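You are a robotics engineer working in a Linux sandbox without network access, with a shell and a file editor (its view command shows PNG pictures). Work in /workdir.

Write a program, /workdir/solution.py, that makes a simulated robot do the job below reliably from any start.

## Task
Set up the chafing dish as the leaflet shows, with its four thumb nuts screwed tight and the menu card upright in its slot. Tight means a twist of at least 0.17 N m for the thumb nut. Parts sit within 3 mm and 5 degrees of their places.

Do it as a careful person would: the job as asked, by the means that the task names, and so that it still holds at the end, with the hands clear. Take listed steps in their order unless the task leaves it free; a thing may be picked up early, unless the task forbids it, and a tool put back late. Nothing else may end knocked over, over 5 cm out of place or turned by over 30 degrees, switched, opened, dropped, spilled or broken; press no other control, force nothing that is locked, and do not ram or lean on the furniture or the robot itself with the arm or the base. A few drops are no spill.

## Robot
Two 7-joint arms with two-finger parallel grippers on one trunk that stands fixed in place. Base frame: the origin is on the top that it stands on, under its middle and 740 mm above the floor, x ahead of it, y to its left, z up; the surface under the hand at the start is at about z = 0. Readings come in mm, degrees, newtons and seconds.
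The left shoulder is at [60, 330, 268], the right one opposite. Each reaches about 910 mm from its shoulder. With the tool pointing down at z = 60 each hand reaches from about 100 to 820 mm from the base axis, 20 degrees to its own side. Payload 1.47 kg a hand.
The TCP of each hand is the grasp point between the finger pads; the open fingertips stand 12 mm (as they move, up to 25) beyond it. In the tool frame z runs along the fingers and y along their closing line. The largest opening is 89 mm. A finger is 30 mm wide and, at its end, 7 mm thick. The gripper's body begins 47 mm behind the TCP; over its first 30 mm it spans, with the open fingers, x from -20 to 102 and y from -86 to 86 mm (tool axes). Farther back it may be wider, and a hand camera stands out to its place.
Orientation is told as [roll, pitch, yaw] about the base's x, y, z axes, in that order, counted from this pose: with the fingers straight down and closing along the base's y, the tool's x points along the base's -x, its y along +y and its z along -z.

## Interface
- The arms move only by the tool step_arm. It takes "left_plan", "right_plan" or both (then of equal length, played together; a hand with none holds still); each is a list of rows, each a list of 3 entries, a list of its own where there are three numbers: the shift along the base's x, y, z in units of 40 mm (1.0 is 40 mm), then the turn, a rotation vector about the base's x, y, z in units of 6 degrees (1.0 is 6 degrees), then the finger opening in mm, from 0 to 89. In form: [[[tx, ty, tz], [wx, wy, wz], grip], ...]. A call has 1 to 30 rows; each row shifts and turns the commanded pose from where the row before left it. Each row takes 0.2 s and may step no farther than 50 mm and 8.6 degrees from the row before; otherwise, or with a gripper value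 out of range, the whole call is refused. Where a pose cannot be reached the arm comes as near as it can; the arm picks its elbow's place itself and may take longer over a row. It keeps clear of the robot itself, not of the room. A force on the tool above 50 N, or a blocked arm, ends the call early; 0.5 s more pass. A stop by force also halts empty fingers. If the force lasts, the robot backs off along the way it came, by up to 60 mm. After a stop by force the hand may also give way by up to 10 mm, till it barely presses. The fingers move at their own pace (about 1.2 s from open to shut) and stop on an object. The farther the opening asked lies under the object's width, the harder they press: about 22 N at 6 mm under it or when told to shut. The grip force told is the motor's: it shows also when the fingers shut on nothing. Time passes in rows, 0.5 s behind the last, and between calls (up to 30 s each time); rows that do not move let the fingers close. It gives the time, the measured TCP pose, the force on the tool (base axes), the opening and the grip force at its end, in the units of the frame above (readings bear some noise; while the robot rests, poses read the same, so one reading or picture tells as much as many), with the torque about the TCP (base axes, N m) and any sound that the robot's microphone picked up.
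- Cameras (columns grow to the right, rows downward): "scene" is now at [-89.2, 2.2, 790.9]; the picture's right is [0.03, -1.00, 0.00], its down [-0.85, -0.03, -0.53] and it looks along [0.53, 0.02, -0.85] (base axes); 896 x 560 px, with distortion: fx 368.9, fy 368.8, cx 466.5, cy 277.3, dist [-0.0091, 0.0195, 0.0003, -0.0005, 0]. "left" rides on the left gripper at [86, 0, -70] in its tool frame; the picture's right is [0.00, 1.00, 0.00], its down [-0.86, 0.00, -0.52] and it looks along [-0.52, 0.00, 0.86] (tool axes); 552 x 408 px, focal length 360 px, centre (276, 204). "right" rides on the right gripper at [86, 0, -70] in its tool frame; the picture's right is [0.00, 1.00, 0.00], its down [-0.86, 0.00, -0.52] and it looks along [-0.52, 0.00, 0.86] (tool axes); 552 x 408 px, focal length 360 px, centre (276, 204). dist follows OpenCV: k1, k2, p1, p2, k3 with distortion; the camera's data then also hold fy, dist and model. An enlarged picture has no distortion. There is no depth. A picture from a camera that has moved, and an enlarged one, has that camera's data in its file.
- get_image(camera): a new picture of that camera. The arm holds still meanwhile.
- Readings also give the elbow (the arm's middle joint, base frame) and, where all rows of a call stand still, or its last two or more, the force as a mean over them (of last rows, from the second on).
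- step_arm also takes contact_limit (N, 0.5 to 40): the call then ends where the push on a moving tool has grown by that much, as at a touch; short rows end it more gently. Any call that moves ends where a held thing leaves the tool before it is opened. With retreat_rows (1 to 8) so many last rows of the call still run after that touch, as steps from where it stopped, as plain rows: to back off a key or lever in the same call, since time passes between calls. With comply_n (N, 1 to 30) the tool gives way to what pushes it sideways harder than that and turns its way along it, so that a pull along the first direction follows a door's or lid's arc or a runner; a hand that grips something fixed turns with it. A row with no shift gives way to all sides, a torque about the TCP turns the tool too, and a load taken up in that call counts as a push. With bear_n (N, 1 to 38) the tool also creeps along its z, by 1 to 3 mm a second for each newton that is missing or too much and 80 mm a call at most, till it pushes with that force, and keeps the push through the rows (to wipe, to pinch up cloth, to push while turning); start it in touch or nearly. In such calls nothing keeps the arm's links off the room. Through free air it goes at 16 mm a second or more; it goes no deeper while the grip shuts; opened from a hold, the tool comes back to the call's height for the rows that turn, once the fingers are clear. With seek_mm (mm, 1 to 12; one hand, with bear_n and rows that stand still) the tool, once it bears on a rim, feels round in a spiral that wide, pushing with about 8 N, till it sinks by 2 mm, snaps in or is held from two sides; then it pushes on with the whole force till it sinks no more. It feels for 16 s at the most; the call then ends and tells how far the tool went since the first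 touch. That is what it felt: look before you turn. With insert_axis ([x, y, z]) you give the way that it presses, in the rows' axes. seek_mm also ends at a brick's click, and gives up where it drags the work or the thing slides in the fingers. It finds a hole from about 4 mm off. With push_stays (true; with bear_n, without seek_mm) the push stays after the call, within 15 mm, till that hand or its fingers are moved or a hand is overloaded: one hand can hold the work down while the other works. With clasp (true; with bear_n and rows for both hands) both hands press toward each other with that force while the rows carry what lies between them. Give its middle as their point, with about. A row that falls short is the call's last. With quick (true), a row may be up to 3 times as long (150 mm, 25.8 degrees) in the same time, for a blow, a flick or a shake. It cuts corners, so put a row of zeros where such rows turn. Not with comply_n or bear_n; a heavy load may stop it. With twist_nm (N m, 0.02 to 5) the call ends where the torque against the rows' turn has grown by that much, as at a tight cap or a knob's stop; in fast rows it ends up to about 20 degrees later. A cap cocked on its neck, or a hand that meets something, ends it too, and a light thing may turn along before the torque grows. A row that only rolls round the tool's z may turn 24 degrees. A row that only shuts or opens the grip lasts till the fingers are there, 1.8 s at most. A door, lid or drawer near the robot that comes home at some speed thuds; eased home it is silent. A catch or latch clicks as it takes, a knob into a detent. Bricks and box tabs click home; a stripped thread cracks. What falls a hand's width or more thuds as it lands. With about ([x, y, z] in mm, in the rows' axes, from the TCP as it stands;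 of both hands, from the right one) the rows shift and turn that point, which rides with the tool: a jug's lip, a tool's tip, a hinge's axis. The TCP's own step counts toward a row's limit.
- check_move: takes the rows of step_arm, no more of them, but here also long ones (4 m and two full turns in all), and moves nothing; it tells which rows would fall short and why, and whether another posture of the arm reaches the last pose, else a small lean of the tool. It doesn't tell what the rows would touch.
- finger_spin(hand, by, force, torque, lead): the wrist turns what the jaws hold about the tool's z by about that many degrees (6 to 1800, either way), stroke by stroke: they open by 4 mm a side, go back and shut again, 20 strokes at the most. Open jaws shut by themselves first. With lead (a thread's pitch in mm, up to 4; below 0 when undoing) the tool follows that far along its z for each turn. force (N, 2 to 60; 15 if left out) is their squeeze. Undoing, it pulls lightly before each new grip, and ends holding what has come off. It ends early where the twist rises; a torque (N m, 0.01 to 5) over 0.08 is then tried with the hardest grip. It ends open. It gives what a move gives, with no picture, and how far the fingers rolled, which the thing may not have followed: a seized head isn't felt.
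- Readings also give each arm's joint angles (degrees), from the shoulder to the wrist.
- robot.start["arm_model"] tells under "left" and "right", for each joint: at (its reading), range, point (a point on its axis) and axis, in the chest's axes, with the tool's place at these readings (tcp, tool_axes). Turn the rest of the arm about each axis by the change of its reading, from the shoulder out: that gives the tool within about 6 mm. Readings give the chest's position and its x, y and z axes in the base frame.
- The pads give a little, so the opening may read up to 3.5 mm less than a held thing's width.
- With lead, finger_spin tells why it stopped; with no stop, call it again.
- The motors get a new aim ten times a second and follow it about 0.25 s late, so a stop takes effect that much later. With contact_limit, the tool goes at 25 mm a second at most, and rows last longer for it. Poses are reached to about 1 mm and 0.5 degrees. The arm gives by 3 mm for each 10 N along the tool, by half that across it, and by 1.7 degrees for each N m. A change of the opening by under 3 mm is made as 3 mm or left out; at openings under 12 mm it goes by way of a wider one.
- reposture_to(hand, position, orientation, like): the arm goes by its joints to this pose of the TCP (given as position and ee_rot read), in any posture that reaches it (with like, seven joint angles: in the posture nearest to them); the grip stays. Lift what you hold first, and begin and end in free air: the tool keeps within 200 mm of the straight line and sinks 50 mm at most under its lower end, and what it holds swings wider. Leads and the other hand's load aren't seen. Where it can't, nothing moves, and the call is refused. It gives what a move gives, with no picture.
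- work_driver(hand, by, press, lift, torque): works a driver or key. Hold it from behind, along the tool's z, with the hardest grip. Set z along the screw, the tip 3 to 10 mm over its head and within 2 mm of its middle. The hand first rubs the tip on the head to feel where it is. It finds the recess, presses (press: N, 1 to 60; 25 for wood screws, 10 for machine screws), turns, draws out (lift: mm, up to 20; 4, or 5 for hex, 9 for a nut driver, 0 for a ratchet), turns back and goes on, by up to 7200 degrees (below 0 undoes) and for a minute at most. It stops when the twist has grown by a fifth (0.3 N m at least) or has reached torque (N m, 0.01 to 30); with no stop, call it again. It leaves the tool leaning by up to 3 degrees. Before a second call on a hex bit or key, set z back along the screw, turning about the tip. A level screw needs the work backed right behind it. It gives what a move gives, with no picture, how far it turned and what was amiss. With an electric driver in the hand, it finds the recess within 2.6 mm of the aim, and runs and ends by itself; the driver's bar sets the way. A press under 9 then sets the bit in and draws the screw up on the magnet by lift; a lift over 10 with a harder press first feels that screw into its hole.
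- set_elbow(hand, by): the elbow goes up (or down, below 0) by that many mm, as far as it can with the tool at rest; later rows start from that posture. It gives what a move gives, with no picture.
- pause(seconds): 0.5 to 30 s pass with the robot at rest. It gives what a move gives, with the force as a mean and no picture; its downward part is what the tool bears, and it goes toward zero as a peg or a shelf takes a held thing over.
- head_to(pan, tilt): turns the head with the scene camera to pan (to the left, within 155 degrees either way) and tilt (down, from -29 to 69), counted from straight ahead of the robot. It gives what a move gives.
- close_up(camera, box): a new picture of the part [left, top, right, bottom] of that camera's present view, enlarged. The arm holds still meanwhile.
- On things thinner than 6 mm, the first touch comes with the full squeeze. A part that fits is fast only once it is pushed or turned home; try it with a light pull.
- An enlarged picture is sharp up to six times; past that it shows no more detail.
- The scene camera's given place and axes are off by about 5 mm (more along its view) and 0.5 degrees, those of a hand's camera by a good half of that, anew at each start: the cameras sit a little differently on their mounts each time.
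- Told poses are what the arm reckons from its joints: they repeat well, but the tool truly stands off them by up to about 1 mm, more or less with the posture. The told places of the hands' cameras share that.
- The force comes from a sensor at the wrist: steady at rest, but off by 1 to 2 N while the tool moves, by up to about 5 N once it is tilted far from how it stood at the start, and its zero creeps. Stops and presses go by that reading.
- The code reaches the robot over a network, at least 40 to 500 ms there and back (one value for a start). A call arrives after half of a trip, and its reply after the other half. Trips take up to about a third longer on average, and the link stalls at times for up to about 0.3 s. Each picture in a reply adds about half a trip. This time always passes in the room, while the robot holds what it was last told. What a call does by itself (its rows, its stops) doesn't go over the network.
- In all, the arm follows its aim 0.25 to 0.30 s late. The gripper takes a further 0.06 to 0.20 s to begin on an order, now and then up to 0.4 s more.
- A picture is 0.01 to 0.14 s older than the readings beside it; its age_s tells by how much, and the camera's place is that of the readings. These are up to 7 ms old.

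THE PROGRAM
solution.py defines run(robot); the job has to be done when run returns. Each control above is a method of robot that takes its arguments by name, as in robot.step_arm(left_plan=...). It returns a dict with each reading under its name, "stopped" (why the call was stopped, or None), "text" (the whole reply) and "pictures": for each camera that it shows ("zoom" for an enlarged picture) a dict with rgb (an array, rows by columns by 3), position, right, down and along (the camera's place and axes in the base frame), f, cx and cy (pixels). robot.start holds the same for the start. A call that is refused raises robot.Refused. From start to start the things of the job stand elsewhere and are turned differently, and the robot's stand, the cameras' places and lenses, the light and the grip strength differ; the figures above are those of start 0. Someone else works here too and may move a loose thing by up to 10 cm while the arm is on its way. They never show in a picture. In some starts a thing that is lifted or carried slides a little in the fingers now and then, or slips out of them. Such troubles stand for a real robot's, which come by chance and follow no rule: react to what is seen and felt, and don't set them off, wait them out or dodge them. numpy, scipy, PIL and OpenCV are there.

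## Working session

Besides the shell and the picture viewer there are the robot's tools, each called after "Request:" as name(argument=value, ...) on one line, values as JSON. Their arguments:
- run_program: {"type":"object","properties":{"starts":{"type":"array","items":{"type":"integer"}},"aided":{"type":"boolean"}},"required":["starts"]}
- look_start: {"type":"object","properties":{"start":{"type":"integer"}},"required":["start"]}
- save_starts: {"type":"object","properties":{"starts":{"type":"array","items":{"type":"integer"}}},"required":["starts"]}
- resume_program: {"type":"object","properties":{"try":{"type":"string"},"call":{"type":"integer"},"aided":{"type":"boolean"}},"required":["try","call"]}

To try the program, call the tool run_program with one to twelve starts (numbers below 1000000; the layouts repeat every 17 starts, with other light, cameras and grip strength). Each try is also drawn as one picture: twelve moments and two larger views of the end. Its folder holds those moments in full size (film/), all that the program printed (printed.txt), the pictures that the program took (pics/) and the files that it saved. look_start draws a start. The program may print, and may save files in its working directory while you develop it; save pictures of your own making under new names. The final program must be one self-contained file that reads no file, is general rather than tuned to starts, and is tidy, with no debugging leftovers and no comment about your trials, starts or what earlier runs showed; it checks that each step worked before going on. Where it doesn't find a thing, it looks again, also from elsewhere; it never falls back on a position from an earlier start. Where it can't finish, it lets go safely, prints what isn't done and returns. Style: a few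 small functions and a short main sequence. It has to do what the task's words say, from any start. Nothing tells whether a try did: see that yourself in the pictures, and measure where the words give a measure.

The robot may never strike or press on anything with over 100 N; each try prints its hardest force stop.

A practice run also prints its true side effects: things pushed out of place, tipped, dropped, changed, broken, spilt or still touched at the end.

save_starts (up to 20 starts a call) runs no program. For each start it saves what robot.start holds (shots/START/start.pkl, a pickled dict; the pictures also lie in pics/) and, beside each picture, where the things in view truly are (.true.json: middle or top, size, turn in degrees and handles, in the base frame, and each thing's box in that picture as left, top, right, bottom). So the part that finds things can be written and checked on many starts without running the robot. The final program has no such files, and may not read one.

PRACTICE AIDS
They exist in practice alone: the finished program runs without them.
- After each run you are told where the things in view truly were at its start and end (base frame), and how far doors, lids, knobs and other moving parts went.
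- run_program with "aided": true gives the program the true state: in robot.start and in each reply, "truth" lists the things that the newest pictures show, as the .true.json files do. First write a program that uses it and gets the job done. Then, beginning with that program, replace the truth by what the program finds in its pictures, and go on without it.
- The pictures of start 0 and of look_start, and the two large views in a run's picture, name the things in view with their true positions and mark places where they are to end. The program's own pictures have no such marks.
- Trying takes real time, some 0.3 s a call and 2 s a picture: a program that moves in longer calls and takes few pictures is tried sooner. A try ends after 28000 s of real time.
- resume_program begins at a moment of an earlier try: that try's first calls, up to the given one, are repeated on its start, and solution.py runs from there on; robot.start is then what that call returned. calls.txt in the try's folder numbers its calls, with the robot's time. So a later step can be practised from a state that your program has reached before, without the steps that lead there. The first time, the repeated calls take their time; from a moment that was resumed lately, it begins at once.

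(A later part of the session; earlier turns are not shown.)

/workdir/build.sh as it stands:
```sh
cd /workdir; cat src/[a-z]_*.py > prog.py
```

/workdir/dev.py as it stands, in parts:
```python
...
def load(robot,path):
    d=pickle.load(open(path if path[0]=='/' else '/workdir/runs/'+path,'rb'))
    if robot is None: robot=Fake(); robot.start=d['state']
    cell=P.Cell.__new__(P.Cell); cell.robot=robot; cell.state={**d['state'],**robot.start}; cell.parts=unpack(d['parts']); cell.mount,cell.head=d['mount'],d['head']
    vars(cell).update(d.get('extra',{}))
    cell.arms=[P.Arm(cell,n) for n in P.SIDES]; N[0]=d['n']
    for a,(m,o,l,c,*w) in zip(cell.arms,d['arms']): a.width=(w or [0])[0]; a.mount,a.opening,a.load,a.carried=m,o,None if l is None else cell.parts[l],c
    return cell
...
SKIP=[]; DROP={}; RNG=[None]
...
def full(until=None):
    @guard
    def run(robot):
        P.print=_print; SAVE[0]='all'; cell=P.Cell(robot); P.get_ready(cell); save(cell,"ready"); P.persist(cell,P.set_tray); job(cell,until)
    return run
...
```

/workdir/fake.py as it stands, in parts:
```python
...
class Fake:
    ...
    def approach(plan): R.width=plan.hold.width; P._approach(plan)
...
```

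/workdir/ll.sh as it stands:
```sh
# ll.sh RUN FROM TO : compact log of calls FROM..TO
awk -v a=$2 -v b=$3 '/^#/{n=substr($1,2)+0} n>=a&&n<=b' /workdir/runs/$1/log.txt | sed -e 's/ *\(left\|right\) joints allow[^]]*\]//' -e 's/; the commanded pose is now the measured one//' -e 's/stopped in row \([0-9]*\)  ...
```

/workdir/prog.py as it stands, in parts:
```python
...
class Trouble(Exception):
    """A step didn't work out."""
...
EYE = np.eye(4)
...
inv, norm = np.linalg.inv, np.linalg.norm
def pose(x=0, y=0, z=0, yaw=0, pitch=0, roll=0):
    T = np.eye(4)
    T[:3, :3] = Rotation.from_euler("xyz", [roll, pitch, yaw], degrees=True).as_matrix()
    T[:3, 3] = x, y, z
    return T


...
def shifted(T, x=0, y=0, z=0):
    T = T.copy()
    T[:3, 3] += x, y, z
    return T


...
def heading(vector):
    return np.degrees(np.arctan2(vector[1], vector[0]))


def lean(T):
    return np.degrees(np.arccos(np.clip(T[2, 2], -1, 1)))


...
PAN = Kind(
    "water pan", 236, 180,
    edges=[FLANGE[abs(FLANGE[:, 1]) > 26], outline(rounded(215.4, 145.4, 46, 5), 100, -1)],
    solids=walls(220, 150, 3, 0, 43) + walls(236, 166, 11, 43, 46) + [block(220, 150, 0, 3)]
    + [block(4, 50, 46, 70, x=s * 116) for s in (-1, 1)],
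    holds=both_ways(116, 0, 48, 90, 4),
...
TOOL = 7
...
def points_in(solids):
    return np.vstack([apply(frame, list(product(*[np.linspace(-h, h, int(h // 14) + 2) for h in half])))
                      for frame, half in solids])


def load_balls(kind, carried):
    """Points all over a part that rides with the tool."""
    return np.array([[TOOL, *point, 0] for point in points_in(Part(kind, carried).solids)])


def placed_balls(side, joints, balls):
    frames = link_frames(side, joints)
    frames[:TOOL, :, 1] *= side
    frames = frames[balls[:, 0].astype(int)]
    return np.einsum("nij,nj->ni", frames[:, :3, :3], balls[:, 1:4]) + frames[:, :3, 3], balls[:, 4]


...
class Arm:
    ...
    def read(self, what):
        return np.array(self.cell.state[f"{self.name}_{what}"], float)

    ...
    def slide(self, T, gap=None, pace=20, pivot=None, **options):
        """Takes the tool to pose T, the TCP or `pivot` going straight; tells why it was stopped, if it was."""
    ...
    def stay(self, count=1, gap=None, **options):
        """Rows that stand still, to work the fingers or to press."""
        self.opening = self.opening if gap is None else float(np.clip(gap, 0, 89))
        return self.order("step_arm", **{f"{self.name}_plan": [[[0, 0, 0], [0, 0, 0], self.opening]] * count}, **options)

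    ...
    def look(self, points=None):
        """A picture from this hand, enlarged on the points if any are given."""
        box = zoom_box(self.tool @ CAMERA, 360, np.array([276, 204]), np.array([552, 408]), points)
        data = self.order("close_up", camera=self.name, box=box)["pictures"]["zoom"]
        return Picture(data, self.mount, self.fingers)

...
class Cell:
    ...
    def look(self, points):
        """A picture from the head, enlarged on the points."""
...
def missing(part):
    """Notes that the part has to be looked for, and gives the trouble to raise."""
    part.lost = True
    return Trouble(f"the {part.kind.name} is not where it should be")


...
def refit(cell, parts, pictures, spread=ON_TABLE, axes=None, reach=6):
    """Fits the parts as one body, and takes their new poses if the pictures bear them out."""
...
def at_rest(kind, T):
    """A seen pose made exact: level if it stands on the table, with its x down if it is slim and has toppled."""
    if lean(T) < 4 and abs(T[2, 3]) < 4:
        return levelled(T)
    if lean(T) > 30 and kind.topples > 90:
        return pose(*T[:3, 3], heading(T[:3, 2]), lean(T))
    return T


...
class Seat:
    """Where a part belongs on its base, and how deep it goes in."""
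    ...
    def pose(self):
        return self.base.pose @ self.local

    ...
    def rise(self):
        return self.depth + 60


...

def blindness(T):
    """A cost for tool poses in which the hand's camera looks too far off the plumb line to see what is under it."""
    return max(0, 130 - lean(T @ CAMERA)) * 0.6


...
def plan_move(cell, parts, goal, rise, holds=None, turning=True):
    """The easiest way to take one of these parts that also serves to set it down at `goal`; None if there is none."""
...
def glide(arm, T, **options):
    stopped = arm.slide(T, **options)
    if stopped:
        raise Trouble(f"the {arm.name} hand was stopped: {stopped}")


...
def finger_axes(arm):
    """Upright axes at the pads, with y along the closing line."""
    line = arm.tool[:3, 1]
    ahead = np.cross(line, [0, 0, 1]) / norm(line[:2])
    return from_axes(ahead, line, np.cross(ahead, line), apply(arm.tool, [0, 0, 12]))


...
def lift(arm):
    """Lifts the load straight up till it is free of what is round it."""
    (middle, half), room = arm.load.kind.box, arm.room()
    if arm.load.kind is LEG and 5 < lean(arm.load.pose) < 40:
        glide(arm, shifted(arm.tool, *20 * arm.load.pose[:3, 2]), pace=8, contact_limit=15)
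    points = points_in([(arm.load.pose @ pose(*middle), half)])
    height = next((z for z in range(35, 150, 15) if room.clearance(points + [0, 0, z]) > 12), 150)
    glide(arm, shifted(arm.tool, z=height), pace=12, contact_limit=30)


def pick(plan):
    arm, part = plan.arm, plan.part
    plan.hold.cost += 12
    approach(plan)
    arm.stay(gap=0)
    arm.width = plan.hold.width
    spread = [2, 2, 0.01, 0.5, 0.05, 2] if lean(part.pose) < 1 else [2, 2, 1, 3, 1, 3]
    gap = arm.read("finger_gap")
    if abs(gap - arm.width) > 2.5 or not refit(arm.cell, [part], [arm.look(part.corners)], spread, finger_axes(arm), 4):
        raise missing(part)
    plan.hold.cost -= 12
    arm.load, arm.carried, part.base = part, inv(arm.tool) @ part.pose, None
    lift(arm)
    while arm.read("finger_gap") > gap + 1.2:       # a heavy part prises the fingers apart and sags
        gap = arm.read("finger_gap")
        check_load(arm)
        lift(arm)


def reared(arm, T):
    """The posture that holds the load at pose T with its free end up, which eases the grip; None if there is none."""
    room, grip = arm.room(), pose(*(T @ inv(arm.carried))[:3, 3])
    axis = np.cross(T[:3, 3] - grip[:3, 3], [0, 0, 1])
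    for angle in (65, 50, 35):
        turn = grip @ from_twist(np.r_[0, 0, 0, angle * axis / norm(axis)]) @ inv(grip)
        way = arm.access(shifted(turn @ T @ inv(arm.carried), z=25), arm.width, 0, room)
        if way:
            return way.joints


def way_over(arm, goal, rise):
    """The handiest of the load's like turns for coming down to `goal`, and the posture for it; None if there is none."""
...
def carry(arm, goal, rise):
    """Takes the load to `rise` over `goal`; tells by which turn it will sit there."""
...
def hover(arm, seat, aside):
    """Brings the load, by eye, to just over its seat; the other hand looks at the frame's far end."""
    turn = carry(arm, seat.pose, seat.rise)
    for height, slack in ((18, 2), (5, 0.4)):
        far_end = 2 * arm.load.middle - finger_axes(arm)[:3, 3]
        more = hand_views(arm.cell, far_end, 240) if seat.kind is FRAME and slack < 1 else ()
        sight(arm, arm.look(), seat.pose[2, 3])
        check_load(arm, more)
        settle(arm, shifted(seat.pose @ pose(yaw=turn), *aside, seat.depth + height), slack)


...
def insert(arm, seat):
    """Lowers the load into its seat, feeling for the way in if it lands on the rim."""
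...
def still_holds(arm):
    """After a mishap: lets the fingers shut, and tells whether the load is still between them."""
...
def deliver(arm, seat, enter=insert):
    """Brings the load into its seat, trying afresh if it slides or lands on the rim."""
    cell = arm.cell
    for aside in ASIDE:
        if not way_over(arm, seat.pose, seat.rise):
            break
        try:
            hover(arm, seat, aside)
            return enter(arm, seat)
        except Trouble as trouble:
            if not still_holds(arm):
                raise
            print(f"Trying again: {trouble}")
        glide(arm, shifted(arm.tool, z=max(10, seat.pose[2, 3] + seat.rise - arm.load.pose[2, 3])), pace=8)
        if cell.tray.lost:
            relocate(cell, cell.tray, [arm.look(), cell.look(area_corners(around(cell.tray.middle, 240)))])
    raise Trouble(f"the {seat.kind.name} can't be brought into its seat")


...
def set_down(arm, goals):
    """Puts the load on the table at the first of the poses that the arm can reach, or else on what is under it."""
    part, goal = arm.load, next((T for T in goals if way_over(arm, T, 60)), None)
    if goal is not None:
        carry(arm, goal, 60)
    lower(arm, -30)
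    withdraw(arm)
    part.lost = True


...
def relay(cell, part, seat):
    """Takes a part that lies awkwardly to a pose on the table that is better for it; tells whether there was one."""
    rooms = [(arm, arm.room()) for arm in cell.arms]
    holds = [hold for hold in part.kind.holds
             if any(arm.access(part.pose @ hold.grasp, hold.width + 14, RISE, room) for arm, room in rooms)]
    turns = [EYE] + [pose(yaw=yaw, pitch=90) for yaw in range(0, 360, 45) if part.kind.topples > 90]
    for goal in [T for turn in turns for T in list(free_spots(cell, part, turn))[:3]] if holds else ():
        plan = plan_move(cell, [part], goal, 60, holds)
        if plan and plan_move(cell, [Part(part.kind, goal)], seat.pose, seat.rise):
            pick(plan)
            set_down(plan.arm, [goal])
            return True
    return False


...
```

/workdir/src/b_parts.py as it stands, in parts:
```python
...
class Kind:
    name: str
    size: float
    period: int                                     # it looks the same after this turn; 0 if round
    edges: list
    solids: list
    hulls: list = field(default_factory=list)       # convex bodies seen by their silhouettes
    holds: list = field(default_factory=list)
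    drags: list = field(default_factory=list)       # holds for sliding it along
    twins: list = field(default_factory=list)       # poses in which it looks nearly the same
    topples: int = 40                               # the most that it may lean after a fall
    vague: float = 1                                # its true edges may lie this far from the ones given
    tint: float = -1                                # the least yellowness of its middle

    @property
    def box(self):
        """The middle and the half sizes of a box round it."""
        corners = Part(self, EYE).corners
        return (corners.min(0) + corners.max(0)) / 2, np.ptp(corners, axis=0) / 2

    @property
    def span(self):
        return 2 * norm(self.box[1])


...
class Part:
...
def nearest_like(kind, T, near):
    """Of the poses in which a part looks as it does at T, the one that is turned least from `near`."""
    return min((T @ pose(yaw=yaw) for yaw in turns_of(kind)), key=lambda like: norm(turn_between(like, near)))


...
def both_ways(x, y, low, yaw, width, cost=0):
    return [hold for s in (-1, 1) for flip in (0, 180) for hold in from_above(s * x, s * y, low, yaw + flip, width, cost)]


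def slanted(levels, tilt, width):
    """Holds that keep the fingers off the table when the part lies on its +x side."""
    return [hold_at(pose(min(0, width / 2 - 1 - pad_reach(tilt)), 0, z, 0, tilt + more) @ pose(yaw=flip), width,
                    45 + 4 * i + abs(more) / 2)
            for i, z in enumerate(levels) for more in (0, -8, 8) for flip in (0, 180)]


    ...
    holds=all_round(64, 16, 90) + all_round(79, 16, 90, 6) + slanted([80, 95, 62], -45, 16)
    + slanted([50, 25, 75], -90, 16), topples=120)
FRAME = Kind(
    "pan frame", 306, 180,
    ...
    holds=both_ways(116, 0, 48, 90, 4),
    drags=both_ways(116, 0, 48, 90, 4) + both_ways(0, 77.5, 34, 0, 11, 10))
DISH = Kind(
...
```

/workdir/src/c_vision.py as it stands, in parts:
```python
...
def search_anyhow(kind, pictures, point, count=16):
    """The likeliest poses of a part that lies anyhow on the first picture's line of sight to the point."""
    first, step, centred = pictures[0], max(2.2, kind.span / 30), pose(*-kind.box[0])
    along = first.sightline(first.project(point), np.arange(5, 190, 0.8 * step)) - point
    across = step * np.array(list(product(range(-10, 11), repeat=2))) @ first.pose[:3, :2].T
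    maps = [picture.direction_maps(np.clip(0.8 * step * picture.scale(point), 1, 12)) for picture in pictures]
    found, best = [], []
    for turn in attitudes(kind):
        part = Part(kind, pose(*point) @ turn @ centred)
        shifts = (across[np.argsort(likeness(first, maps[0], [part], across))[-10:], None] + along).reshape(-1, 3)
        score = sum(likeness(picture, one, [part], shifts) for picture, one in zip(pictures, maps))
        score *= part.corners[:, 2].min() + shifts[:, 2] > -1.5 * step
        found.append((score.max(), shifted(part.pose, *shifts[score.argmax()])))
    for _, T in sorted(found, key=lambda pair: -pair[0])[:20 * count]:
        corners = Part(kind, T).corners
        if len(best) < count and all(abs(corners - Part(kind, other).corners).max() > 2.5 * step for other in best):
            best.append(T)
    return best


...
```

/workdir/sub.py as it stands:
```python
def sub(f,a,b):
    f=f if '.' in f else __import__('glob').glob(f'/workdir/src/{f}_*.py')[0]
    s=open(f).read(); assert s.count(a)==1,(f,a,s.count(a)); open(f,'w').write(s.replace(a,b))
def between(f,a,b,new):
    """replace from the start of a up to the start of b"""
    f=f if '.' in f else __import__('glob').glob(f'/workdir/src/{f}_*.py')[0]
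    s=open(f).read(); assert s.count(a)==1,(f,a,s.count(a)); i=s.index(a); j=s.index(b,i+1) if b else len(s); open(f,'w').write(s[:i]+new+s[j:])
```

```bash
cd /workdir && W=165 sh ll.sh 030_start0 476 503 | grep -v "pic \|fit burner" | cut -c1-160;  W=165 sh ll.sh 030_start0 446 454 | grep -v "pic \|fit burner"
```

```text
#476 rep right [26 -16 -45 105 -11 85 0]  -> t880.7 [442.3 -522.1 369.9] [-0.3 1.8 163.0] F [0.2 0.3 1.0] gap 0.0 18.3
== MAKE water pan [429. -51. 115.] 3 q0.89 [ 516.1 -126.3 138.5] lean11 truth ((516.0 -127.0 138.0) 138.0 11)
== PLAN water pan right 3 (-116.0 0.0 72.6|0.0 0.0 -90.0) [ 29. 2. 0. 104. 10. 79. -21.] 0.1
#477 rep right [26 -5 0 108 -8 63 29]  -> t896.4 [532.5 -126.8 345.0] [0.1 16.2 179.8] F [0.2 0.2 1.1] gap 0.0 18.1
 fit water pan 1 OK q0.78 n178 (510.3 -122.9 104.1|-0.7 10.7 -41.6) d [-0.6 -0.56 0. ] [-0. 0. 0.5] err[-0.5 0.1 0.5] yaw0.4 tilt11
#479 rep right [29 2 0 104 10 79 -21]  -> t898.9 [450.4 -67.7 295.8] [-10.6 -0.6 -131.9] F [0.0 0.3 1.0] gap 0.0 18.2
#480 r=1x[0 0 0 0 0 0] g70  -> t901.7 [450.6 -67.1 295.5] [-10.6 -0.6 -132.1] F [0.0 0.3 1.2] gap 69.6 0.1
 fit water pan 1 OK q0.91 n113 (511.2 -122.5 104.1|-0.7 10.7 -41.7) d [ 0.89 0.32 -0. ] [ 0. -0. -0.09] err[0.4 0.4 0.5] yaw0.3 tilt11
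#482 r=4x[ -9.3 8. -66.6 0. 0.2 0.5] g18 contact_limit=10  -> t905.8 [441.4 -58.8 228.4] [-10.6 -0.7 -131.5] F [0.0 0.5 1.0] gap 18.0 0.2
 fit water pan 1 OK q0.89 n76 (511.0 -122.6 104.1|-0.7 10.7 -41.9) d [-0.21 -0.05 -0. ] [ 0. 0. -0.21] err[0.2 0.4 0.5] yaw0.1 tilt11
#484 r=2x[ -4.5 4. -31.4 0.1 0.1 -0.3] g18 contact_limit=6  -> t908.5 [436.3 -54.2 197.1] [-10.9 -0.9 -131.5] F [0.1 0.4 1.1] gap 18.0 0.0
#485 r=1x[0 0 0 0 0 0] g0  -> t910.2 [436.8 -55.1 197.0] [-11.0 -1.0 -131.7] F [0.1 0.1 1.0] gap 4.0 20.2
 fit water pan 1 OK q0.87 n51 (509.2 -122.6 102.9|-0.9 11.5 -42.4) d [-1.8 0.03 -1.19] [ 0.39 0.7 -0.45] err[-1.2 0.1 -0.8] yaw-0.4 tilt11
#487 r=6x[ 0. 0. 65. 0. 0. 0.] g0 contact_limit=30  -> t914.1 [437.2 -54.3 262.1] [-11.0 -0.5 -131.6] F [-0.1 0.5 -3.2] gap 4.4 20.0
#488 rep right [38 -2 0 114 -1 68 -11]  -> t915.4 [430.1 -47.6 256.4] [0.4 -0.4 -131.5] F [-0.2 0.3 -3.0] gap 5.6 21.5
 load water pan OK q0.55 n53 q0.84 n98 (513.9 -123.0 177.6|-0.3 2.5 -42.4) d [-2. 2. -6.1] [ 1.5 1.8 -0.4] err[ 0.2 -0.9 3.6] yaw-1.4 tilt5 vs2
#492 r=3x[ -0.2 -0.7 -40.6 -1.4 -2.1 0.3] g0 contact_limit=8  -> t919.4 [429.8 -48.5 215.7] [3.0 0.1 -131.4] F [-0.2 0.3 -3.1] gap 6.4 22.1
 load water pan OK q0.80 n56 q0.88 n88 (514.6 -122.8 138.0|0.3 2.8 -41.9) d [-2.2 2.7 -4.1] [2. 2.1 0.3] err[-0.3 -0.1 5. ] yaw-0.9 tilt5 vs3
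#496 r=1x[ 0.7 0.9 -14.6 -2.1 -1.9 -0.2] g0 contact_limit=8  -> t922.6 [430.0 -46.8 201.4] [5.9 -0.4 -131.5] F [0.0 0.2 -2.9] gap 6.8 21.8
#497 r=1x[ 0.3 -0.5 0.1 0.1 -0. -0. ] g0  -> t923.7 [431.0 -48.1 201.2] [5.8 -0.3 -131.5] F [0.1 0.2 -3.0] gap 6.8 22.0
#498 r=1x[-0.3 0.2 0. 0. 0. 0. ] g0  -> t924.7 [430.7 -47.9 200.8] [5.8 -0.4 -131.5] F [0.1 0.3 -3.1] gap 6.8 21.9
#499 r=18x[ 0. 0. -53.7 0. 0. 0. ] g0 contact_limit=6  -> t929.2 [430.8 -47.1 154.3] [5.6 -0.5 -131.8] F [-0.2 0.1 -1.3] gap 5.6 21.3 STOP18 touch; the commande
#500 r=1x[0 0 0 0 0 0] g15  -> t930.6 [430.2 -48.0 155.0] [5.7 -0.1 -131.3] F [0.0 0.4 1.0] gap 14.8 0.1
#501 r=4x[-1.9 1.6 24.9 0. 0. 0. ] g15  -> t932.3 [428.3 -46.3 179.3] [5.7 -0.1 -131.3] F [-0.1 0.5 0.9] gap 14.8 0.0
#502 r=4x[ 0. 0. 75. 0. 0. 0.] g50  -> t934.0 [428.2 -46.1 255.2] [5.7 0.0 -131.3] F [-0.1 0.5 1.0] gap 50.0 0.0
#503 rep right [24 -5 0 112 2 57 -7]  -> t935.5 [531.7 -116.8 322.7] [0.0 15.9 -150.1] F [0.0 0.0 1.0] gap 50.0 0.0
 fit water pan 1 OK q0.87 n130 (505.4 -116.7 105.9|-0.5 -11.6 137.5) d [-0.14 0.19 0. ] [-0. 0. -0.46] err[0.4 0.3 1.1] yaw-0.5 tilt11
#447 r=4x[ -9.8 9.6 -66.1 -0.1 0.1 -0.2] g18 contact_limit=10  -> t831.7 [436.5 -54.7 231.7] [-11.6 0.6 -132.4] F [0.3 0.3 1.1] gap 18.0 0.0
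 fit water pan 1 OK q0.89 n73 (505.6 -116.7 105.9|-0.5 -11.6 137.7) d [ 0.16 -0.04 0. ] [-0. 0. 0.14] err[0.6 0.3 1.1] yaw-0.3 tilt11
#449 r=2x[ -4.5 4.2 -31.4 -0.1 0.1 -0. ] g18 contact_limit=6  -> t834.3 [432.4 -50.3 200.9] [-12.0 0.3 -132.4] F [0.3 0.3 0.9] gap 18.0 0.0
#450 r=1x[0 0 0 0 0 0] g0  -> t835.7 [432.5 -50.6 200.9] [-11.8 0.3 -132.5] F [0.0 0.3 1.3] gap 4.0 20.0
 fit water pan 1 OK q0.81 n51 (503.7 -116.1 104.2|-0.2 -12.6 137.1) d [-1.87 0.63 -1.65] [ 0.49 0.87 -0.5 ] err[-0.8 0.6 -0.6] yaw-0.9 tilt11
#452 r=6x[ 0. 0. 65. 0. 0. 0.] g0 contact_limit=30  -> t839.7 [431.8 -50.6 266.0] [-11.9 0.1 -132.4] F [0.1 0.3 -3.3] gap 5.2 21.3
#453 rep right [38 -2 0 114 -1 68 -11]  -> t841.1 [430.1 -48.5 256.7] [0.5 0.1 -131.4] F [0.4 0.2 -3.1] gap 8.0 21.9
```

```bash
cd /workdir && W=165 sh ll.sh 030_start104 182 189 | grep -v "pic " | cut -c1-170;W=165 sh ll.sh 030_start104 203 209 | grep -v "pic " | cut -c1-170; ls runs/030_start104/o | grep "^0\(18\|20\).*jpg" | tr '\n' ' '
```

```text
#182 rep left [26 -16 -45 105 -11 85 0]  -> t391.3 [440.7 523.3 370.0] [0.5 1.7 -162.7] F [-0.2 -0.8 0.2] gap 49.9 0.1
== MAKE leg [717. 25. 10.] 3 q0.68 [706.6 3.6 62.1] lean33 truth ((707.0 5.0 62.0) 141.0 33)
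== PLAN leg right 70 (-22.2 0.0 68.0|-0.0 53.0 180.0) [ 30. 38. 0. 77. -11. 47. 31.] 0.2
#183 rep right [30 38 0 77 -11 47 31]  -> t396.0 [692.2 2.2 180.6] [0.1 19.7 -174.7] F [0.7 0.5 -0.2] gap 70.1 0.1
#184 r=1x[0 0 0 0 0 0] g70  -> t397.2 [692.3 2.4 180.8] [0.1 20.1 -174.7] F [0.3 0.4 -0.1] gap 70.1 0.1
 fit leg 1 OK q0.47 n70 (671.7 2.4 11.4|-0.0 33.0 4.4) d [-2.12 1.82 0. ] [-0. -0. -0.89] err[-2.5 -0. 0.1] yaw43.4 tilt33
#186 r=2x[ -2.3 1.4 -27.7 0.1 0.1 -0.8] g30 contact_limit=10  -> t400.2 [689.9 4.1 152.7] [0.1 20.1 -175.2] F [0.2 0.6 0.1] gap 30.1 0.1
 fit leg 1 OK q0.47 n70 (671.4 2.1 11.4|-0.0 33.0 4.6) d [-0.28 -0.29 0. ] [-0. -0. 0.2] err[-2.8 -0.2 0.1] yaw43.6 tilt33
#188 r=4x[ -0.1 -0.5 -72.2 0.1 0.1 -0.1] g30 contact_limit=6  -> t404.9 [689.7 3.7 80.7] [0.1 20.0 -175.6] F [0.3 0.6 0.1] gap 30.1 0.1
#189 r=1x[0 0 0 0 0 0] g0  -> t406.8 [689.8 3.8 81.2] [0.1 20.0 -175.7] F [0.3 0.6 0.0] gap 22.3 27.2
== PRINT Trying again: the leg is not where it should be
#203 rep right [30 39 0 76 -12 48 33]  -> t438.0 [692.1 2.7 179.3] [0.1 19.7 -176.6] F [0.0 0.6 -0.1] gap 50.5 0.1
#204 r=1x[0 0 0 0 0 0] g70  -> t440.1 [692.0 2.6 179.8] [0.0 19.8 -176.6] F [0.1 0.6 -0.3] gap 70.4 0.1
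 fit leg 1 OK q0.44 n70 (671.5 4.3 10.5|-0.0 33.4 1.7) d [-1.81 2.39 0. ] [-0. -0. -1.67] err[-2.2 0.3 -1. ] yaw40.7 tilt33
#206 r=2x[ -1.6 2.3 -28. -0. 0.2 -1.7] g30 contact_limit=10  -> t443.1 [690.3 5.1 151.2] [0.1 19.7 -178.4] F [0.2 0.7 0.0] gap 30.4 0.1
 fit leg 1 OK q0.48 n70 (671.5 3.8 10.5|-0.0 33.4 2.3) d [-0. -0.51 0. ] [-0. 0. 0.64] err[-2.2 0.2 -1. ] yaw41.3 tilt33
#208 r=4x[ 0.1 -0.5 -71.7 0.1 0.1 0.7] g30 contact_limit=6  -> t447.9 [690.5 5.2 79.3] [0.1 19.2 -177.8] F [0.0 0.6 0.1] gap 30.4 0.1
#209 r=1x[0 0 0 0 0 0] g0  -> t449.7 [690.6 5.1 79.8] [0.0 19.2 -177.9] F [0.1 0.1 0.3] gap 22.9 27.4
== PRINT Trying again: the leg is not where it should be
0181.jpg 0185.jpg 0187.jpg 0201.jpg 0205.jpg 0207.jpg 
```

```bash
cd /workdir && export OMP_NUM_THREADS=1 && python - <<'E'
from sub import *
sub('b','''    + slanted([50, 25, 75], -90, 16), topples=120)''','''    + slanted([50, 25, 75], -90, 16),
    twins=[pose(yaw=30), pose(yaw=60)], topples=120)''')
sub('c','''            best.append(T)
    return best
''','''            best.append(T)
    return [T @ twin for T in best for twin in [EYE] + kind.twins]
''')
sub('f','''        return pose(*T[:3, 3], heading(T[:3, 2]), lean(T))
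''','''        toppled = pose(*T[:3, 3], heading(T[:3, 2]), lean(T))
        return nearest_like(kind, T, toppled) if kind.period and lean(T) < 70 else toppled
''')
sub('b','''    vague: float = 1 ''','''    droop: float = 0                                # how far its free end may sag in the fingers
    vague: float = 1 ''')
sub('b','both_ways(0, 77.5, 34, 0, 11, 10))','both_ways(0, 77.5, 34, 0, 11, 10), droop=70)')
between('d','def load_balls','def placed_balls','''def load_balls(kind, carried):
    """Points all over a part that rides with the tool, and where they would be if it sagged."""
    points = points_in(Part(kind, carried).solids)
    sagged = points + np.outer(abs(points[:, 1]), [0, 0, kind.droop / kind.size])
    return np.array([[TOOL, *point, 0] for point in np.unique(np.r_[points, sagged], axis=0)])


''')
sub('g','return self.depth + 60','return self.depth + 60 + 0.7 * self.kind.droop')
sub('g','glide(arm, shifted(arm.tool, z=height), pace=12, contact_limit=30)','glide(arm, shifted(arm.tool, z=height + arm.load.kind.droop), pace=12, contact_limit=30)')
between('g','def pick(plan):','def reared','''def pick(plan):
    arm, part = plan.arm, plan.part
    plan.hold.cost += 12
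    approach(plan)
    if part.kind is PAN:                            # its handle is low: the pads need all of it
        arm.slide(arm.tool @ pose(z=5), gap=12, pace=1.5, contact_limit=3)
    arm.stay(gap=0)
    arm.width = plan.hold.width
    spread = [2, 2, 0.01, 0.5, 0.05, 2] if lean(part.pose) < 1 else [2, 2, 1, 3, 1, 3]
    seen = refit(arm.cell, [part], [arm.look(part.corners)], spread, finger_axes(arm), 4)
    if not seen or abs(arm.read("finger_gap") - arm.width) > 2.5:
        raise missing(part)
    plan.hold.cost -= 12
    arm.load, arm.carried, part.base = part, inv(arm.tool) @ part.pose, None
    lift(arm)


''')
sub('g','''    for height, slack in ((18, 2), (5, 0.4)):
''','''    for height, slack in ((18, 2), (5, 0.4)):
        if seat.kind.droop and arm.read("finger_gap") > arm.width + 3.5:
            set_down(arm, [])
            raise Trouble(f"the {seat.kind.name} has prised the fingers apart and needs a new grip")
''')
sub('g','''            if not still_holds(arm):
                raise
''','''            if not (arm.load and still_holds(arm)):
                raise
''')
E
sh build.sh; python fake.py 2>&1 | grep -v "frame\|tray" | tr '\n' ';'
```

```text
0: 17;   pan (14, 'slide') calls40 11s ['cost 106>10'];1: 17;3: 17;   nut (14, 'slide') calls22 8s [];4: 17;5: 17;6: 17;   pan (23, 'slide') calls40 9s ['cost 999>15'];7: 17;8: 17;   pan (22, 'slide') calls41 12s ['cost 57>15'];9: 17;10: 17;11: 17;   leg (13, 'slide') calls15 1s [];12: 17;   pan (29, 'slide') calls40 8s ['cost 60>7'];13: 17;16: 17;
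```

```bash
cd /workdir && export OMP_NUM_THREADS=1 && python - <<'E'
from sub import *
sub('g','''    part, goal = arm.load, next((T for T in goals if way_over(arm, T, 60)), None)
    if goal is not None:
        carry(arm, goal, 60)
''','''    part, goal = arm.load, next((T for T in goals if way_over(arm, T, headroom(arm.load.kind))), None)
    if goal is not None:
        carry(arm, goal, headroom(part.kind))
''')
sub('g','return self.depth + 60 + 0.7 * self.kind.droop','return self.depth + headroom(self.kind)')
sub('g','plan = plan_move(cell, [part], goal, 60, holds)','plan = plan_move(cell, [part], goal, headroom(part.kind), holds)')
sub('g','''def blindness(T):''','''def headroom(kind):
    """How high over a surface a part is brought before it is lowered."""
    return max(60, kind.droop + 25)


def blindness(T):''')
E
sh build.sh; python fake.py 6 pan 2>&1 | tail -32 | cut -c1-200
```

```text
   rep right [ 26.  -1.   0. 107.   1.  57.  -5.] [545. -93. 322.] [   0.   16. -150.] None
   rep right [ 26.  -1.   0. 107.   1.  57.  -5.] [546. -92. 322.] [   0.   16. -150.] None
   rep right [ 39.   6.   0. 106.  -0.  68.  -4.] [453. -15. 254.] [   0.    0. -137.] None
   step right [ 39.   6.   0. 106.  -0.  68.  -4.] [453. -15. 254.] 70.0
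   step right [ 39.   9.   0. 114.  -0.  58.  -4.] [453. -15. 186.] 18.0
   step right [ 39.  11.   0. 116.  -0.  53.  -4.] [453. -15. 154.] 18.0
   step right [ 39.  11.   0. 116.  -0.  53.  -4.] [453. -15. 154.] 0.0
   step right [ 39.  11.  -0. 117.   0.  53.  -4.] [452. -17. 154.] 0.0
   step right [ 39.  11.  -0. 117.   0.  53.  -4.] [452. -17. 154.] 13.0
   step right [ 39.   9.  -0. 115.   0.  57.  -4.] [452. -17. 179.] 13.0
   step right [ 39.   5.  -0. 106.   0.  68.  -4.] [452. -17. 254.] 50.0
   rep right [ 26.  -1.   0. 107.   1.  57.  -5.] [545. -93. 322.] [   0.   16. -150.] None
   rep right [ 26. -16. -45. 105. -11.  85.   0.] [ 442. -523.  370.] [ -0.   2. 163.] None
6: 17
   tray (99, '') calls0 2s ['menu card left 45 (3.9 0.0 74.5|0.0 24.0 0.0)', 'menu card left 48 (3.9 0.0 74.5|0.0 24.0 0.0)', 'menu card left 64 (3.9 0.0 77.5|0.0 24.0 0.0)']
   can (45, 'travel') calls16 3s ['fuel can left 10 (0.0 0.0 38.2|0.0 0.0 60.0)']
   can (45, 'travel') calls14 1s ['fuel can left 5 (0.0 0.0 38.2|0.0 0.0 90.0)']
   leg (45, 'travel') calls15 1s ['leg left 24 (4.1 0.0 92.9|0.0 24.0 0.0)']
   leg (45, 'travel') calls16 1s ['leg left 23 (4.1 0.0 92.9|0.0 24.0 0.0)']
   leg (45, 'travel') calls16 1s ['leg left 30 (4.1 0.0 92.9|0.0 24.0 0.0)']
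   leg (45, 'travel') calls16 1s ['leg left 41 (5.9 0.0 93.0|0.0 36.0 0.0)']
   frame (-4, 'slide') calls40 8s ['pan frame right 142 (132.2 3.6 30.8|-0.0 24.0 90.0)', 'pan frame right 74 (132.2 3.6 28.5|-0.0 24.0 90.0)', 'pan frame right 97 (132.2 3.6 28.5|-0.0 24.0 90.0)', 'p
   nut (26, 'slide') calls23 5s ['thumb nut right 19 (-1.8 -1.0 30.0|0.0 12.0 -150.0)', 'thumb nut right 24 (0.0 0.0 27.4|0.0 0.0 30.0)']
   nut (39, 'travel') calls24 5s ['thumb nut left 26 (-1.0 3.9 31.4|0.0 24.0 105.0)', 'thumb nut right 10 (0.0 0.0 27.4|0.0 0.0 75.0)']
   nut (45, 'travel') calls15 1s ['thumb nut left 1 (0.0 0.0 27.4|0.0 0.0 0.0)']
   nut (45, 'travel') calls15 1s ['thumb nut left 1 (0.0 0.0 27.4|0.0 0.0 -15.0)']
   pan (23, 'slide') calls40 10s ['water pan right 22 (116.0 2.0 75.1|0.0 12.0 90.0)', 'water pan right 50 (2.1 77.5 61.5|0.0 12.0 0.0)', 'water pan right 52 (2.1 77.5 61.5|0.0 12.0 0.0)', 'water pan 
   dish (35, 'travel') calls26 2s ['food dish right 10 (0.0 67.0 74.6|0.0 0.0 0.0)', 'food dish right 14 (49.0 0.0 70.6|0.0 0.0 90.0)']
   dish (45, 'travel') calls27 1s ['food dish left 0 (0.0 67.0 74.6|0.0 0.0 180.0)', 'food dish left 29 (-49.0 43.0 70.6|0.0 0.0 90.0)']
   lid (31, 'slide') calls29 3s ['dish lid right 18 (0.0 0.0 38.9|0.0 0.0 135.0)', 'dish lid right 9 (0.0 0.0 38.9|0.0 0.0 0.0)']
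   lid (38, 'travel') calls28 2s ['dish lid right 0 (0.0 0.0 38.9|0.0 0.0 15.0)', 'dish lid right 17 (0.0 0.0 38.9|0.0 0.0 180.0)']
   card (45, 'travel') calls26 2s ['menu card left 12 (2.0 0.0 70.1|0.0 12.0 0.0)', 'menu card left 22 (2.0 0.0 73.1|0.0 12.0 0.0)', 'menu card left 33 (2.0 0.0 73.1|0.0 12.0 0.0)']
```

```bash
cd /workdir && export OMP_NUM_THREADS=1 && cat >> dev.py <<'E'

def nospin():
    """nuts are only set on their studs"""
    P.spin_tight=lambda arm,seat:None; _inspect=P.inspect
    P.inspect=lambda arm,seat,part:_inspect(arm,P.Seat(P.NUT,seat.base,seat.local@P.pose(z=5),4,2) if part.kind is P.NUT else seat,part)
def start(): return int(os.getcwd().split('_start')[-1].split('_')[0])
E
cat > solution.py <<'E'
import sys; sys.path.insert(0,'/workdir')
import dev
def run(robot):
    if dev.start() in (0,104): dev.SKIP[:]=['nut']
    else: dev.nospin(); dev.DROP.update(dish=.6,lid=.6,pan=.7,nut=.6)
    dev.full()(robot)
E
rm -rf runs/02[0-7]*/o
```

```text
(no output)
```

Request:
run_program(starts=[104,0,108,103], aided=true)

```text
start 104: the program ran to its end; ended at 1363 s after 714 calls; force stops 0; side effects: none; picture: runs/031_start104/film.png
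truly, at the start (base frame, mm): burner tray middle [522.0, -91.0, 17.0], turned 134.0 degrees; square leg middle [757.0, -60.0, 66.0], turned 140.0 degrees; square leg middle [718.0, -28.0, 66.0], turned 141.0 degrees; square leg middle [707.0, 5.0, 62.0], turned 141.0 degrees; square leg middle [657.0, 22.0, 63.0], turned 141.0 degrees; fuel can middle [434.0, 264.0, 21.0], turned 153.0 degrees; fuel can middle [378.0, 324.0, 21.0], turned 136.0 degrees; pan frame middle [909.0, -268.0, 6.0], turned 134.0 degrees; water pan middle [695.0, -391.0, 35.0], turned 143.0 degrees; food dish middle [282.0, 28.0, 32.0], turned -136.0 degrees; dish lid middle [371.0, 109.0, 16.0], turned -140.0 degrees; food dish middle [146.0, 154.0, 32.0], turned -145.0 degrees; dish lid middle [263.0, 255.0, 16.0], turned -125.0 degrees; menu card middle [568.0, 99.0, 32.0], turned 141.0 degrees; thumb nut middle [527.0, 177.0, 10.0], turned 139.0 degrees; thumb nut middle [487.0, 220.0, 10.0], turned 125.0 degrees
truly, at the end (base frame, mm): burner tray middle [499.0, -111.0, 17.0], turned 135.0 degrees; square leg middle [352.0, -64.0, 73.0], turned -136.0 degrees; square leg middle [437.0, 20.0, 73.0], turned 135.0 degrees; square leg middle [545.0, -259.0, 73.0], turned 135.0 degrees; square leg middle [630.0, -174.0, 73.0], turned 135.0 degrees; fuel can middle [529.0, -158.0, 33.0], turned 153.0 degrees; fuel can middle [452.0, -81.0, 33.0], turned 135.0 degrees; pan frame middle [492.0, -120.0, 118.0], turned 135.0 degrees; water pan middle [492.0, -119.0, 116.0], turned 135.0 degrees; food dish middle [528.0, -156.0, 117.0], turned 136.0 degrees; dish lid middle [528.0, -155.0, 157.0], turned 135.0 degrees; food dish middle [454.0, -83.0, 117.0], turned -45.0 degrees; dish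 lid middle [454.0, -82.0, 157.0], turned -45.0 degrees; menu card middle [571.0, -5.0, 8.0], turned 136.0 degrees; thumb nut middle [527.0, 177.0, 10.0], turned 139.0 degrees; thumb nut middle [487.0, 220.0, 10.0], turned 125.0 degrees
FAILED the menu card doesn't get into its place

start 0: the program ran to its end; ended at 1057 s after 606 calls; force stops 0; side effects: none; picture: runs/031_start0/film.png
truly, at the start (base frame, mm): burner tray middle [525.0, -119.0, 17.0], turned 138.0 degrees; square leg middle [771.0, -76.0, 66.0], turned 144.0 degrees; square leg middle [731.0, -46.0, 66.0], turned 144.0 degrees; square leg middle [690.0, -17.0, 66.0], turned 144.0 degrees; square leg middle [650.0, 12.0, 66.0], turned 144.0 degrees; fuel can middle [405.0, 251.0, 21.0], turned 129.0 degrees; fuel can middle [367.0, 343.0, 21.0], turned 127.0 degrees; pan frame middle [891.0, -307.0, 6.0], turned 139.0 degrees; water pan middle [684.0, -392.0, 35.0], turned 133.0 degrees; food dish middle [288.0, 21.0, 32.0], turned -149.0 degrees; dish lid middle [384.0, 120.0, 16.0], turned -129.0 degrees; food dish middle [148.0, 149.0, 32.0], turned -139.0 degrees; dish lid middle [268.0, 235.0, 16.0], turned -139.0 degrees; menu card middle [573.0, 68.0, 33.0], turned 144.0 degrees; thumb nut middle [526.0, 179.0, 10.0], turned 131.0 degrees; thumb nut middle [485.0, 224.0, 10.0], turned 153.0 degrees
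truly, at the end (base frame, mm): burner tray middle [525.0, -119.0, 17.0], turned 138.0 degrees; square leg middle [376.0, -80.0, 73.0], turned 48.0 degrees; square leg middle [660.0, -174.0, 73.0], turned 138.0 degrees; square leg middle [456.0, 9.0, 73.0], turned 138.0 degrees; square leg middle [579.0, -263.0, 73.0], turned 139.0 degrees; fuel can middle [559.0, -164.0, 33.0], turned 132.0 degrees; fuel can middle [478.0, -90.0, 33.0], turned 130.0 degrees; pan frame middle [519.0, -127.0, 118.0], turned 138.0 degrees; water pan middle [519.0, -126.0, 116.0], turned 138.0 degrees; food dish middle [558.0, -161.0, 117.0], turned 138.0 degrees; dish lid middle [479.0, -91.0, 157.0], turned 139.0 degrees; food dish middle [481.0, -92.0, 117.0], turned -42.0 degrees; dish lid middle [558.0, -161.0, 157.0], turned 139.0 degrees; menu card middle [586.0, -51.0, 40.0], turned 138.0 degrees; thumb nut middle [526.0, 179.0, 10.0], turned 131.0 degrees; thumb nut middle [485.0, 224.0, 10.0], turned 153.0 degrees

start 108: the program ran to its end; ended at 1369 s after 871 calls; force stops 0; side effects: none; picture: runs/031_start108/film.png
truly, at the start (base frame, mm): burner tray middle [539.0, -94.0, 17.0], turned 133.0 degrees; square leg middle [750.0, -101.0, 66.0], turned 126.0 degrees; square leg middle [720.0, -60.0, 66.0], turned 126.0 degrees; square leg middle [691.0, -20.0, 66.0], turned 126.0 degrees; square leg middle [661.0, 20.0, 66.0], turned 126.0 degrees; fuel can middle [421.0, 266.0, 21.0], turned 160.0 degrees; fuel can middle [350.0, 326.0, 21.0], turned 116.0 degrees; pan frame middle [870.0, -260.0, 6.0], turned 133.0 degrees; water pan middle [695.0, -374.0, 35.0], turned 136.0 degrees; food dish middle [291.0, 8.0, 32.0], turned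 -141.0 degrees; dish lid middle [384.0, 120.0, 16.0], turned -141.0 degrees; food dish middle [122.0, 78.0, 32.0], turned -135.0 degrees; dish lid middle [224.0, 260.0, 16.0], turned -156.0 degrees; menu card middle [605.0, 97.0, 33.0], turned 126.0 degrees; thumb nut middle [547.0, 185.0, 10.0], turned 153.0 degrees; thumb nut middle [511.0, 230.0, 10.0], turned 117.0 degrees
truly, at the end (base frame, mm): burner tray middle [539.0, -94.0, 17.0], turned 133.0 degrees; square leg middle [393.0, -43.0, 73.0], turned 43.0 degrees; square leg middle [480.0, 40.0, 73.0], turned 45.0 degrees; square leg middle [668.0, -159.0, 73.0], turned 133.0 degrees; square leg middle [581.0, -242.0, 73.0], turned 134.0 degrees; fuel can middle [569.0, -141.0, 33.0], turned 159.0 degrees; fuel can middle [494.0, -61.0, 33.0], turned 115.0 degrees; pan frame middle [530.0, -101.0, 118.0], turned 134.0 degrees; water pan middle [531.0, -100.0, 116.0], turned 134.0 degrees; food dish middle [567.0, -139.0, 117.0], turned 134.0 degrees; dish lid middle [567.0, -139.0, 157.0], turned 134.0 degrees; food dish middle [495.0, -62.0, 117.0], turned -47.0 degrees; dish lid middle [494.0, -61.0, 157.0], turned 134.0 degrees; menu card middle [604.0, -30.0, 40.0], turned 133.0 degrees; thumb nut middle [581.0, -242.0, 140.0], turned -176.0 degrees; thumb nut middle [480.0, 40.0, 140.0], turned 119.0 degrees
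FAILED the thumb nut doesn't get into its place

start 103: the program ran to its end; ended at 1515 s after 757 calls; force stops 0; side effects: none; picture: runs/031_start103/film.png
truly, at the start (base frame, mm): burner tray middle [567.0, 108.0, 17.0], turned 88.0 degrees; square leg middle [734.0, -37.0, 66.0], turned 95.0 degrees; square leg middle [730.0, 13.0, 66.0], turned 95.0 degrees; square leg middle [726.0, 63.0, 66.0], turned 95.0 degrees; square leg middle [722.0, 113.0, 66.0], turned 95.0 degrees; fuel can middle [759.0, 442.0, 21.0], turned 99.0 degrees; fuel can middle [720.0, 532.0, 21.0], turned 84.0 degrees; pan frame middle [691.0, -251.0, 6.0], turned 90.0 degrees; water pan middle [480.0, -203.0, 35.0], turned 89.0 degrees; food dish middle [474.0, 360.0, 32.0], turned -167.0 degrees; dish lid middle [606.0, 357.0, 16.0], turned -180.0 degrees; food dish middle [416.0, 528.0, 32.0], turned -175.0 degrees; dish lid middle [587.0, 540.0, 16.0], turned -169.0 degrees; menu card middle [714.0, 207.0, 33.0], turned 95.0 degrees; thumb nut middle [762.0, 309.0, 10.0], turned 80.0 degrees; thumb nut middle [687.0, 419.0, 10.0], turned 79.0 degrees
truly, at the end (base frame, mm): burner tray middle [529.0, 110.0, 17.0], turned 89.0 degrees; square leg middle [456.0, -25.0, 73.0], turned 89.0 degrees; square leg middle [462.0, 249.0, 73.0], turned 178.0 degrees; square leg middle [576.0, -28.0, 73.0], turned 89.0 degrees; square leg middle [582.0, 246.0, 73.0], turned 89.0 degrees; fuel can middle [517.0, 56.0, 33.0], turned 101.0 degrees; fuel can middle [520.0, 165.0, 33.0], turned 83.0 degrees; pan frame middle [520.0, 110.0, 118.0], turned 90.0 degrees; water pan middle [361.0, -68.0, 80.0], turned 95.0 degrees; food dish middle [476.0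, 361.0, 32.0], turned -167.0 degrees; dish lid middle [606.0, 357.0, 16.0], turned -180.0 degrees; food dish middle [416.0, 528.0, 32.0], turned -175.0 degrees; dish lid middle [587.0, 540.0, 16.0], turned -169.0 degrees; menu card middle [714.0, 207.0, 33.0], turned 95.0 degrees; thumb nut middle [462.0, 249.0, 140.0], turned 71.0 degrees; thumb nut middle [582.0, 246.0, 140.0], turned 56.0 degrees
FAILED the water pan doesn't get into its place
```

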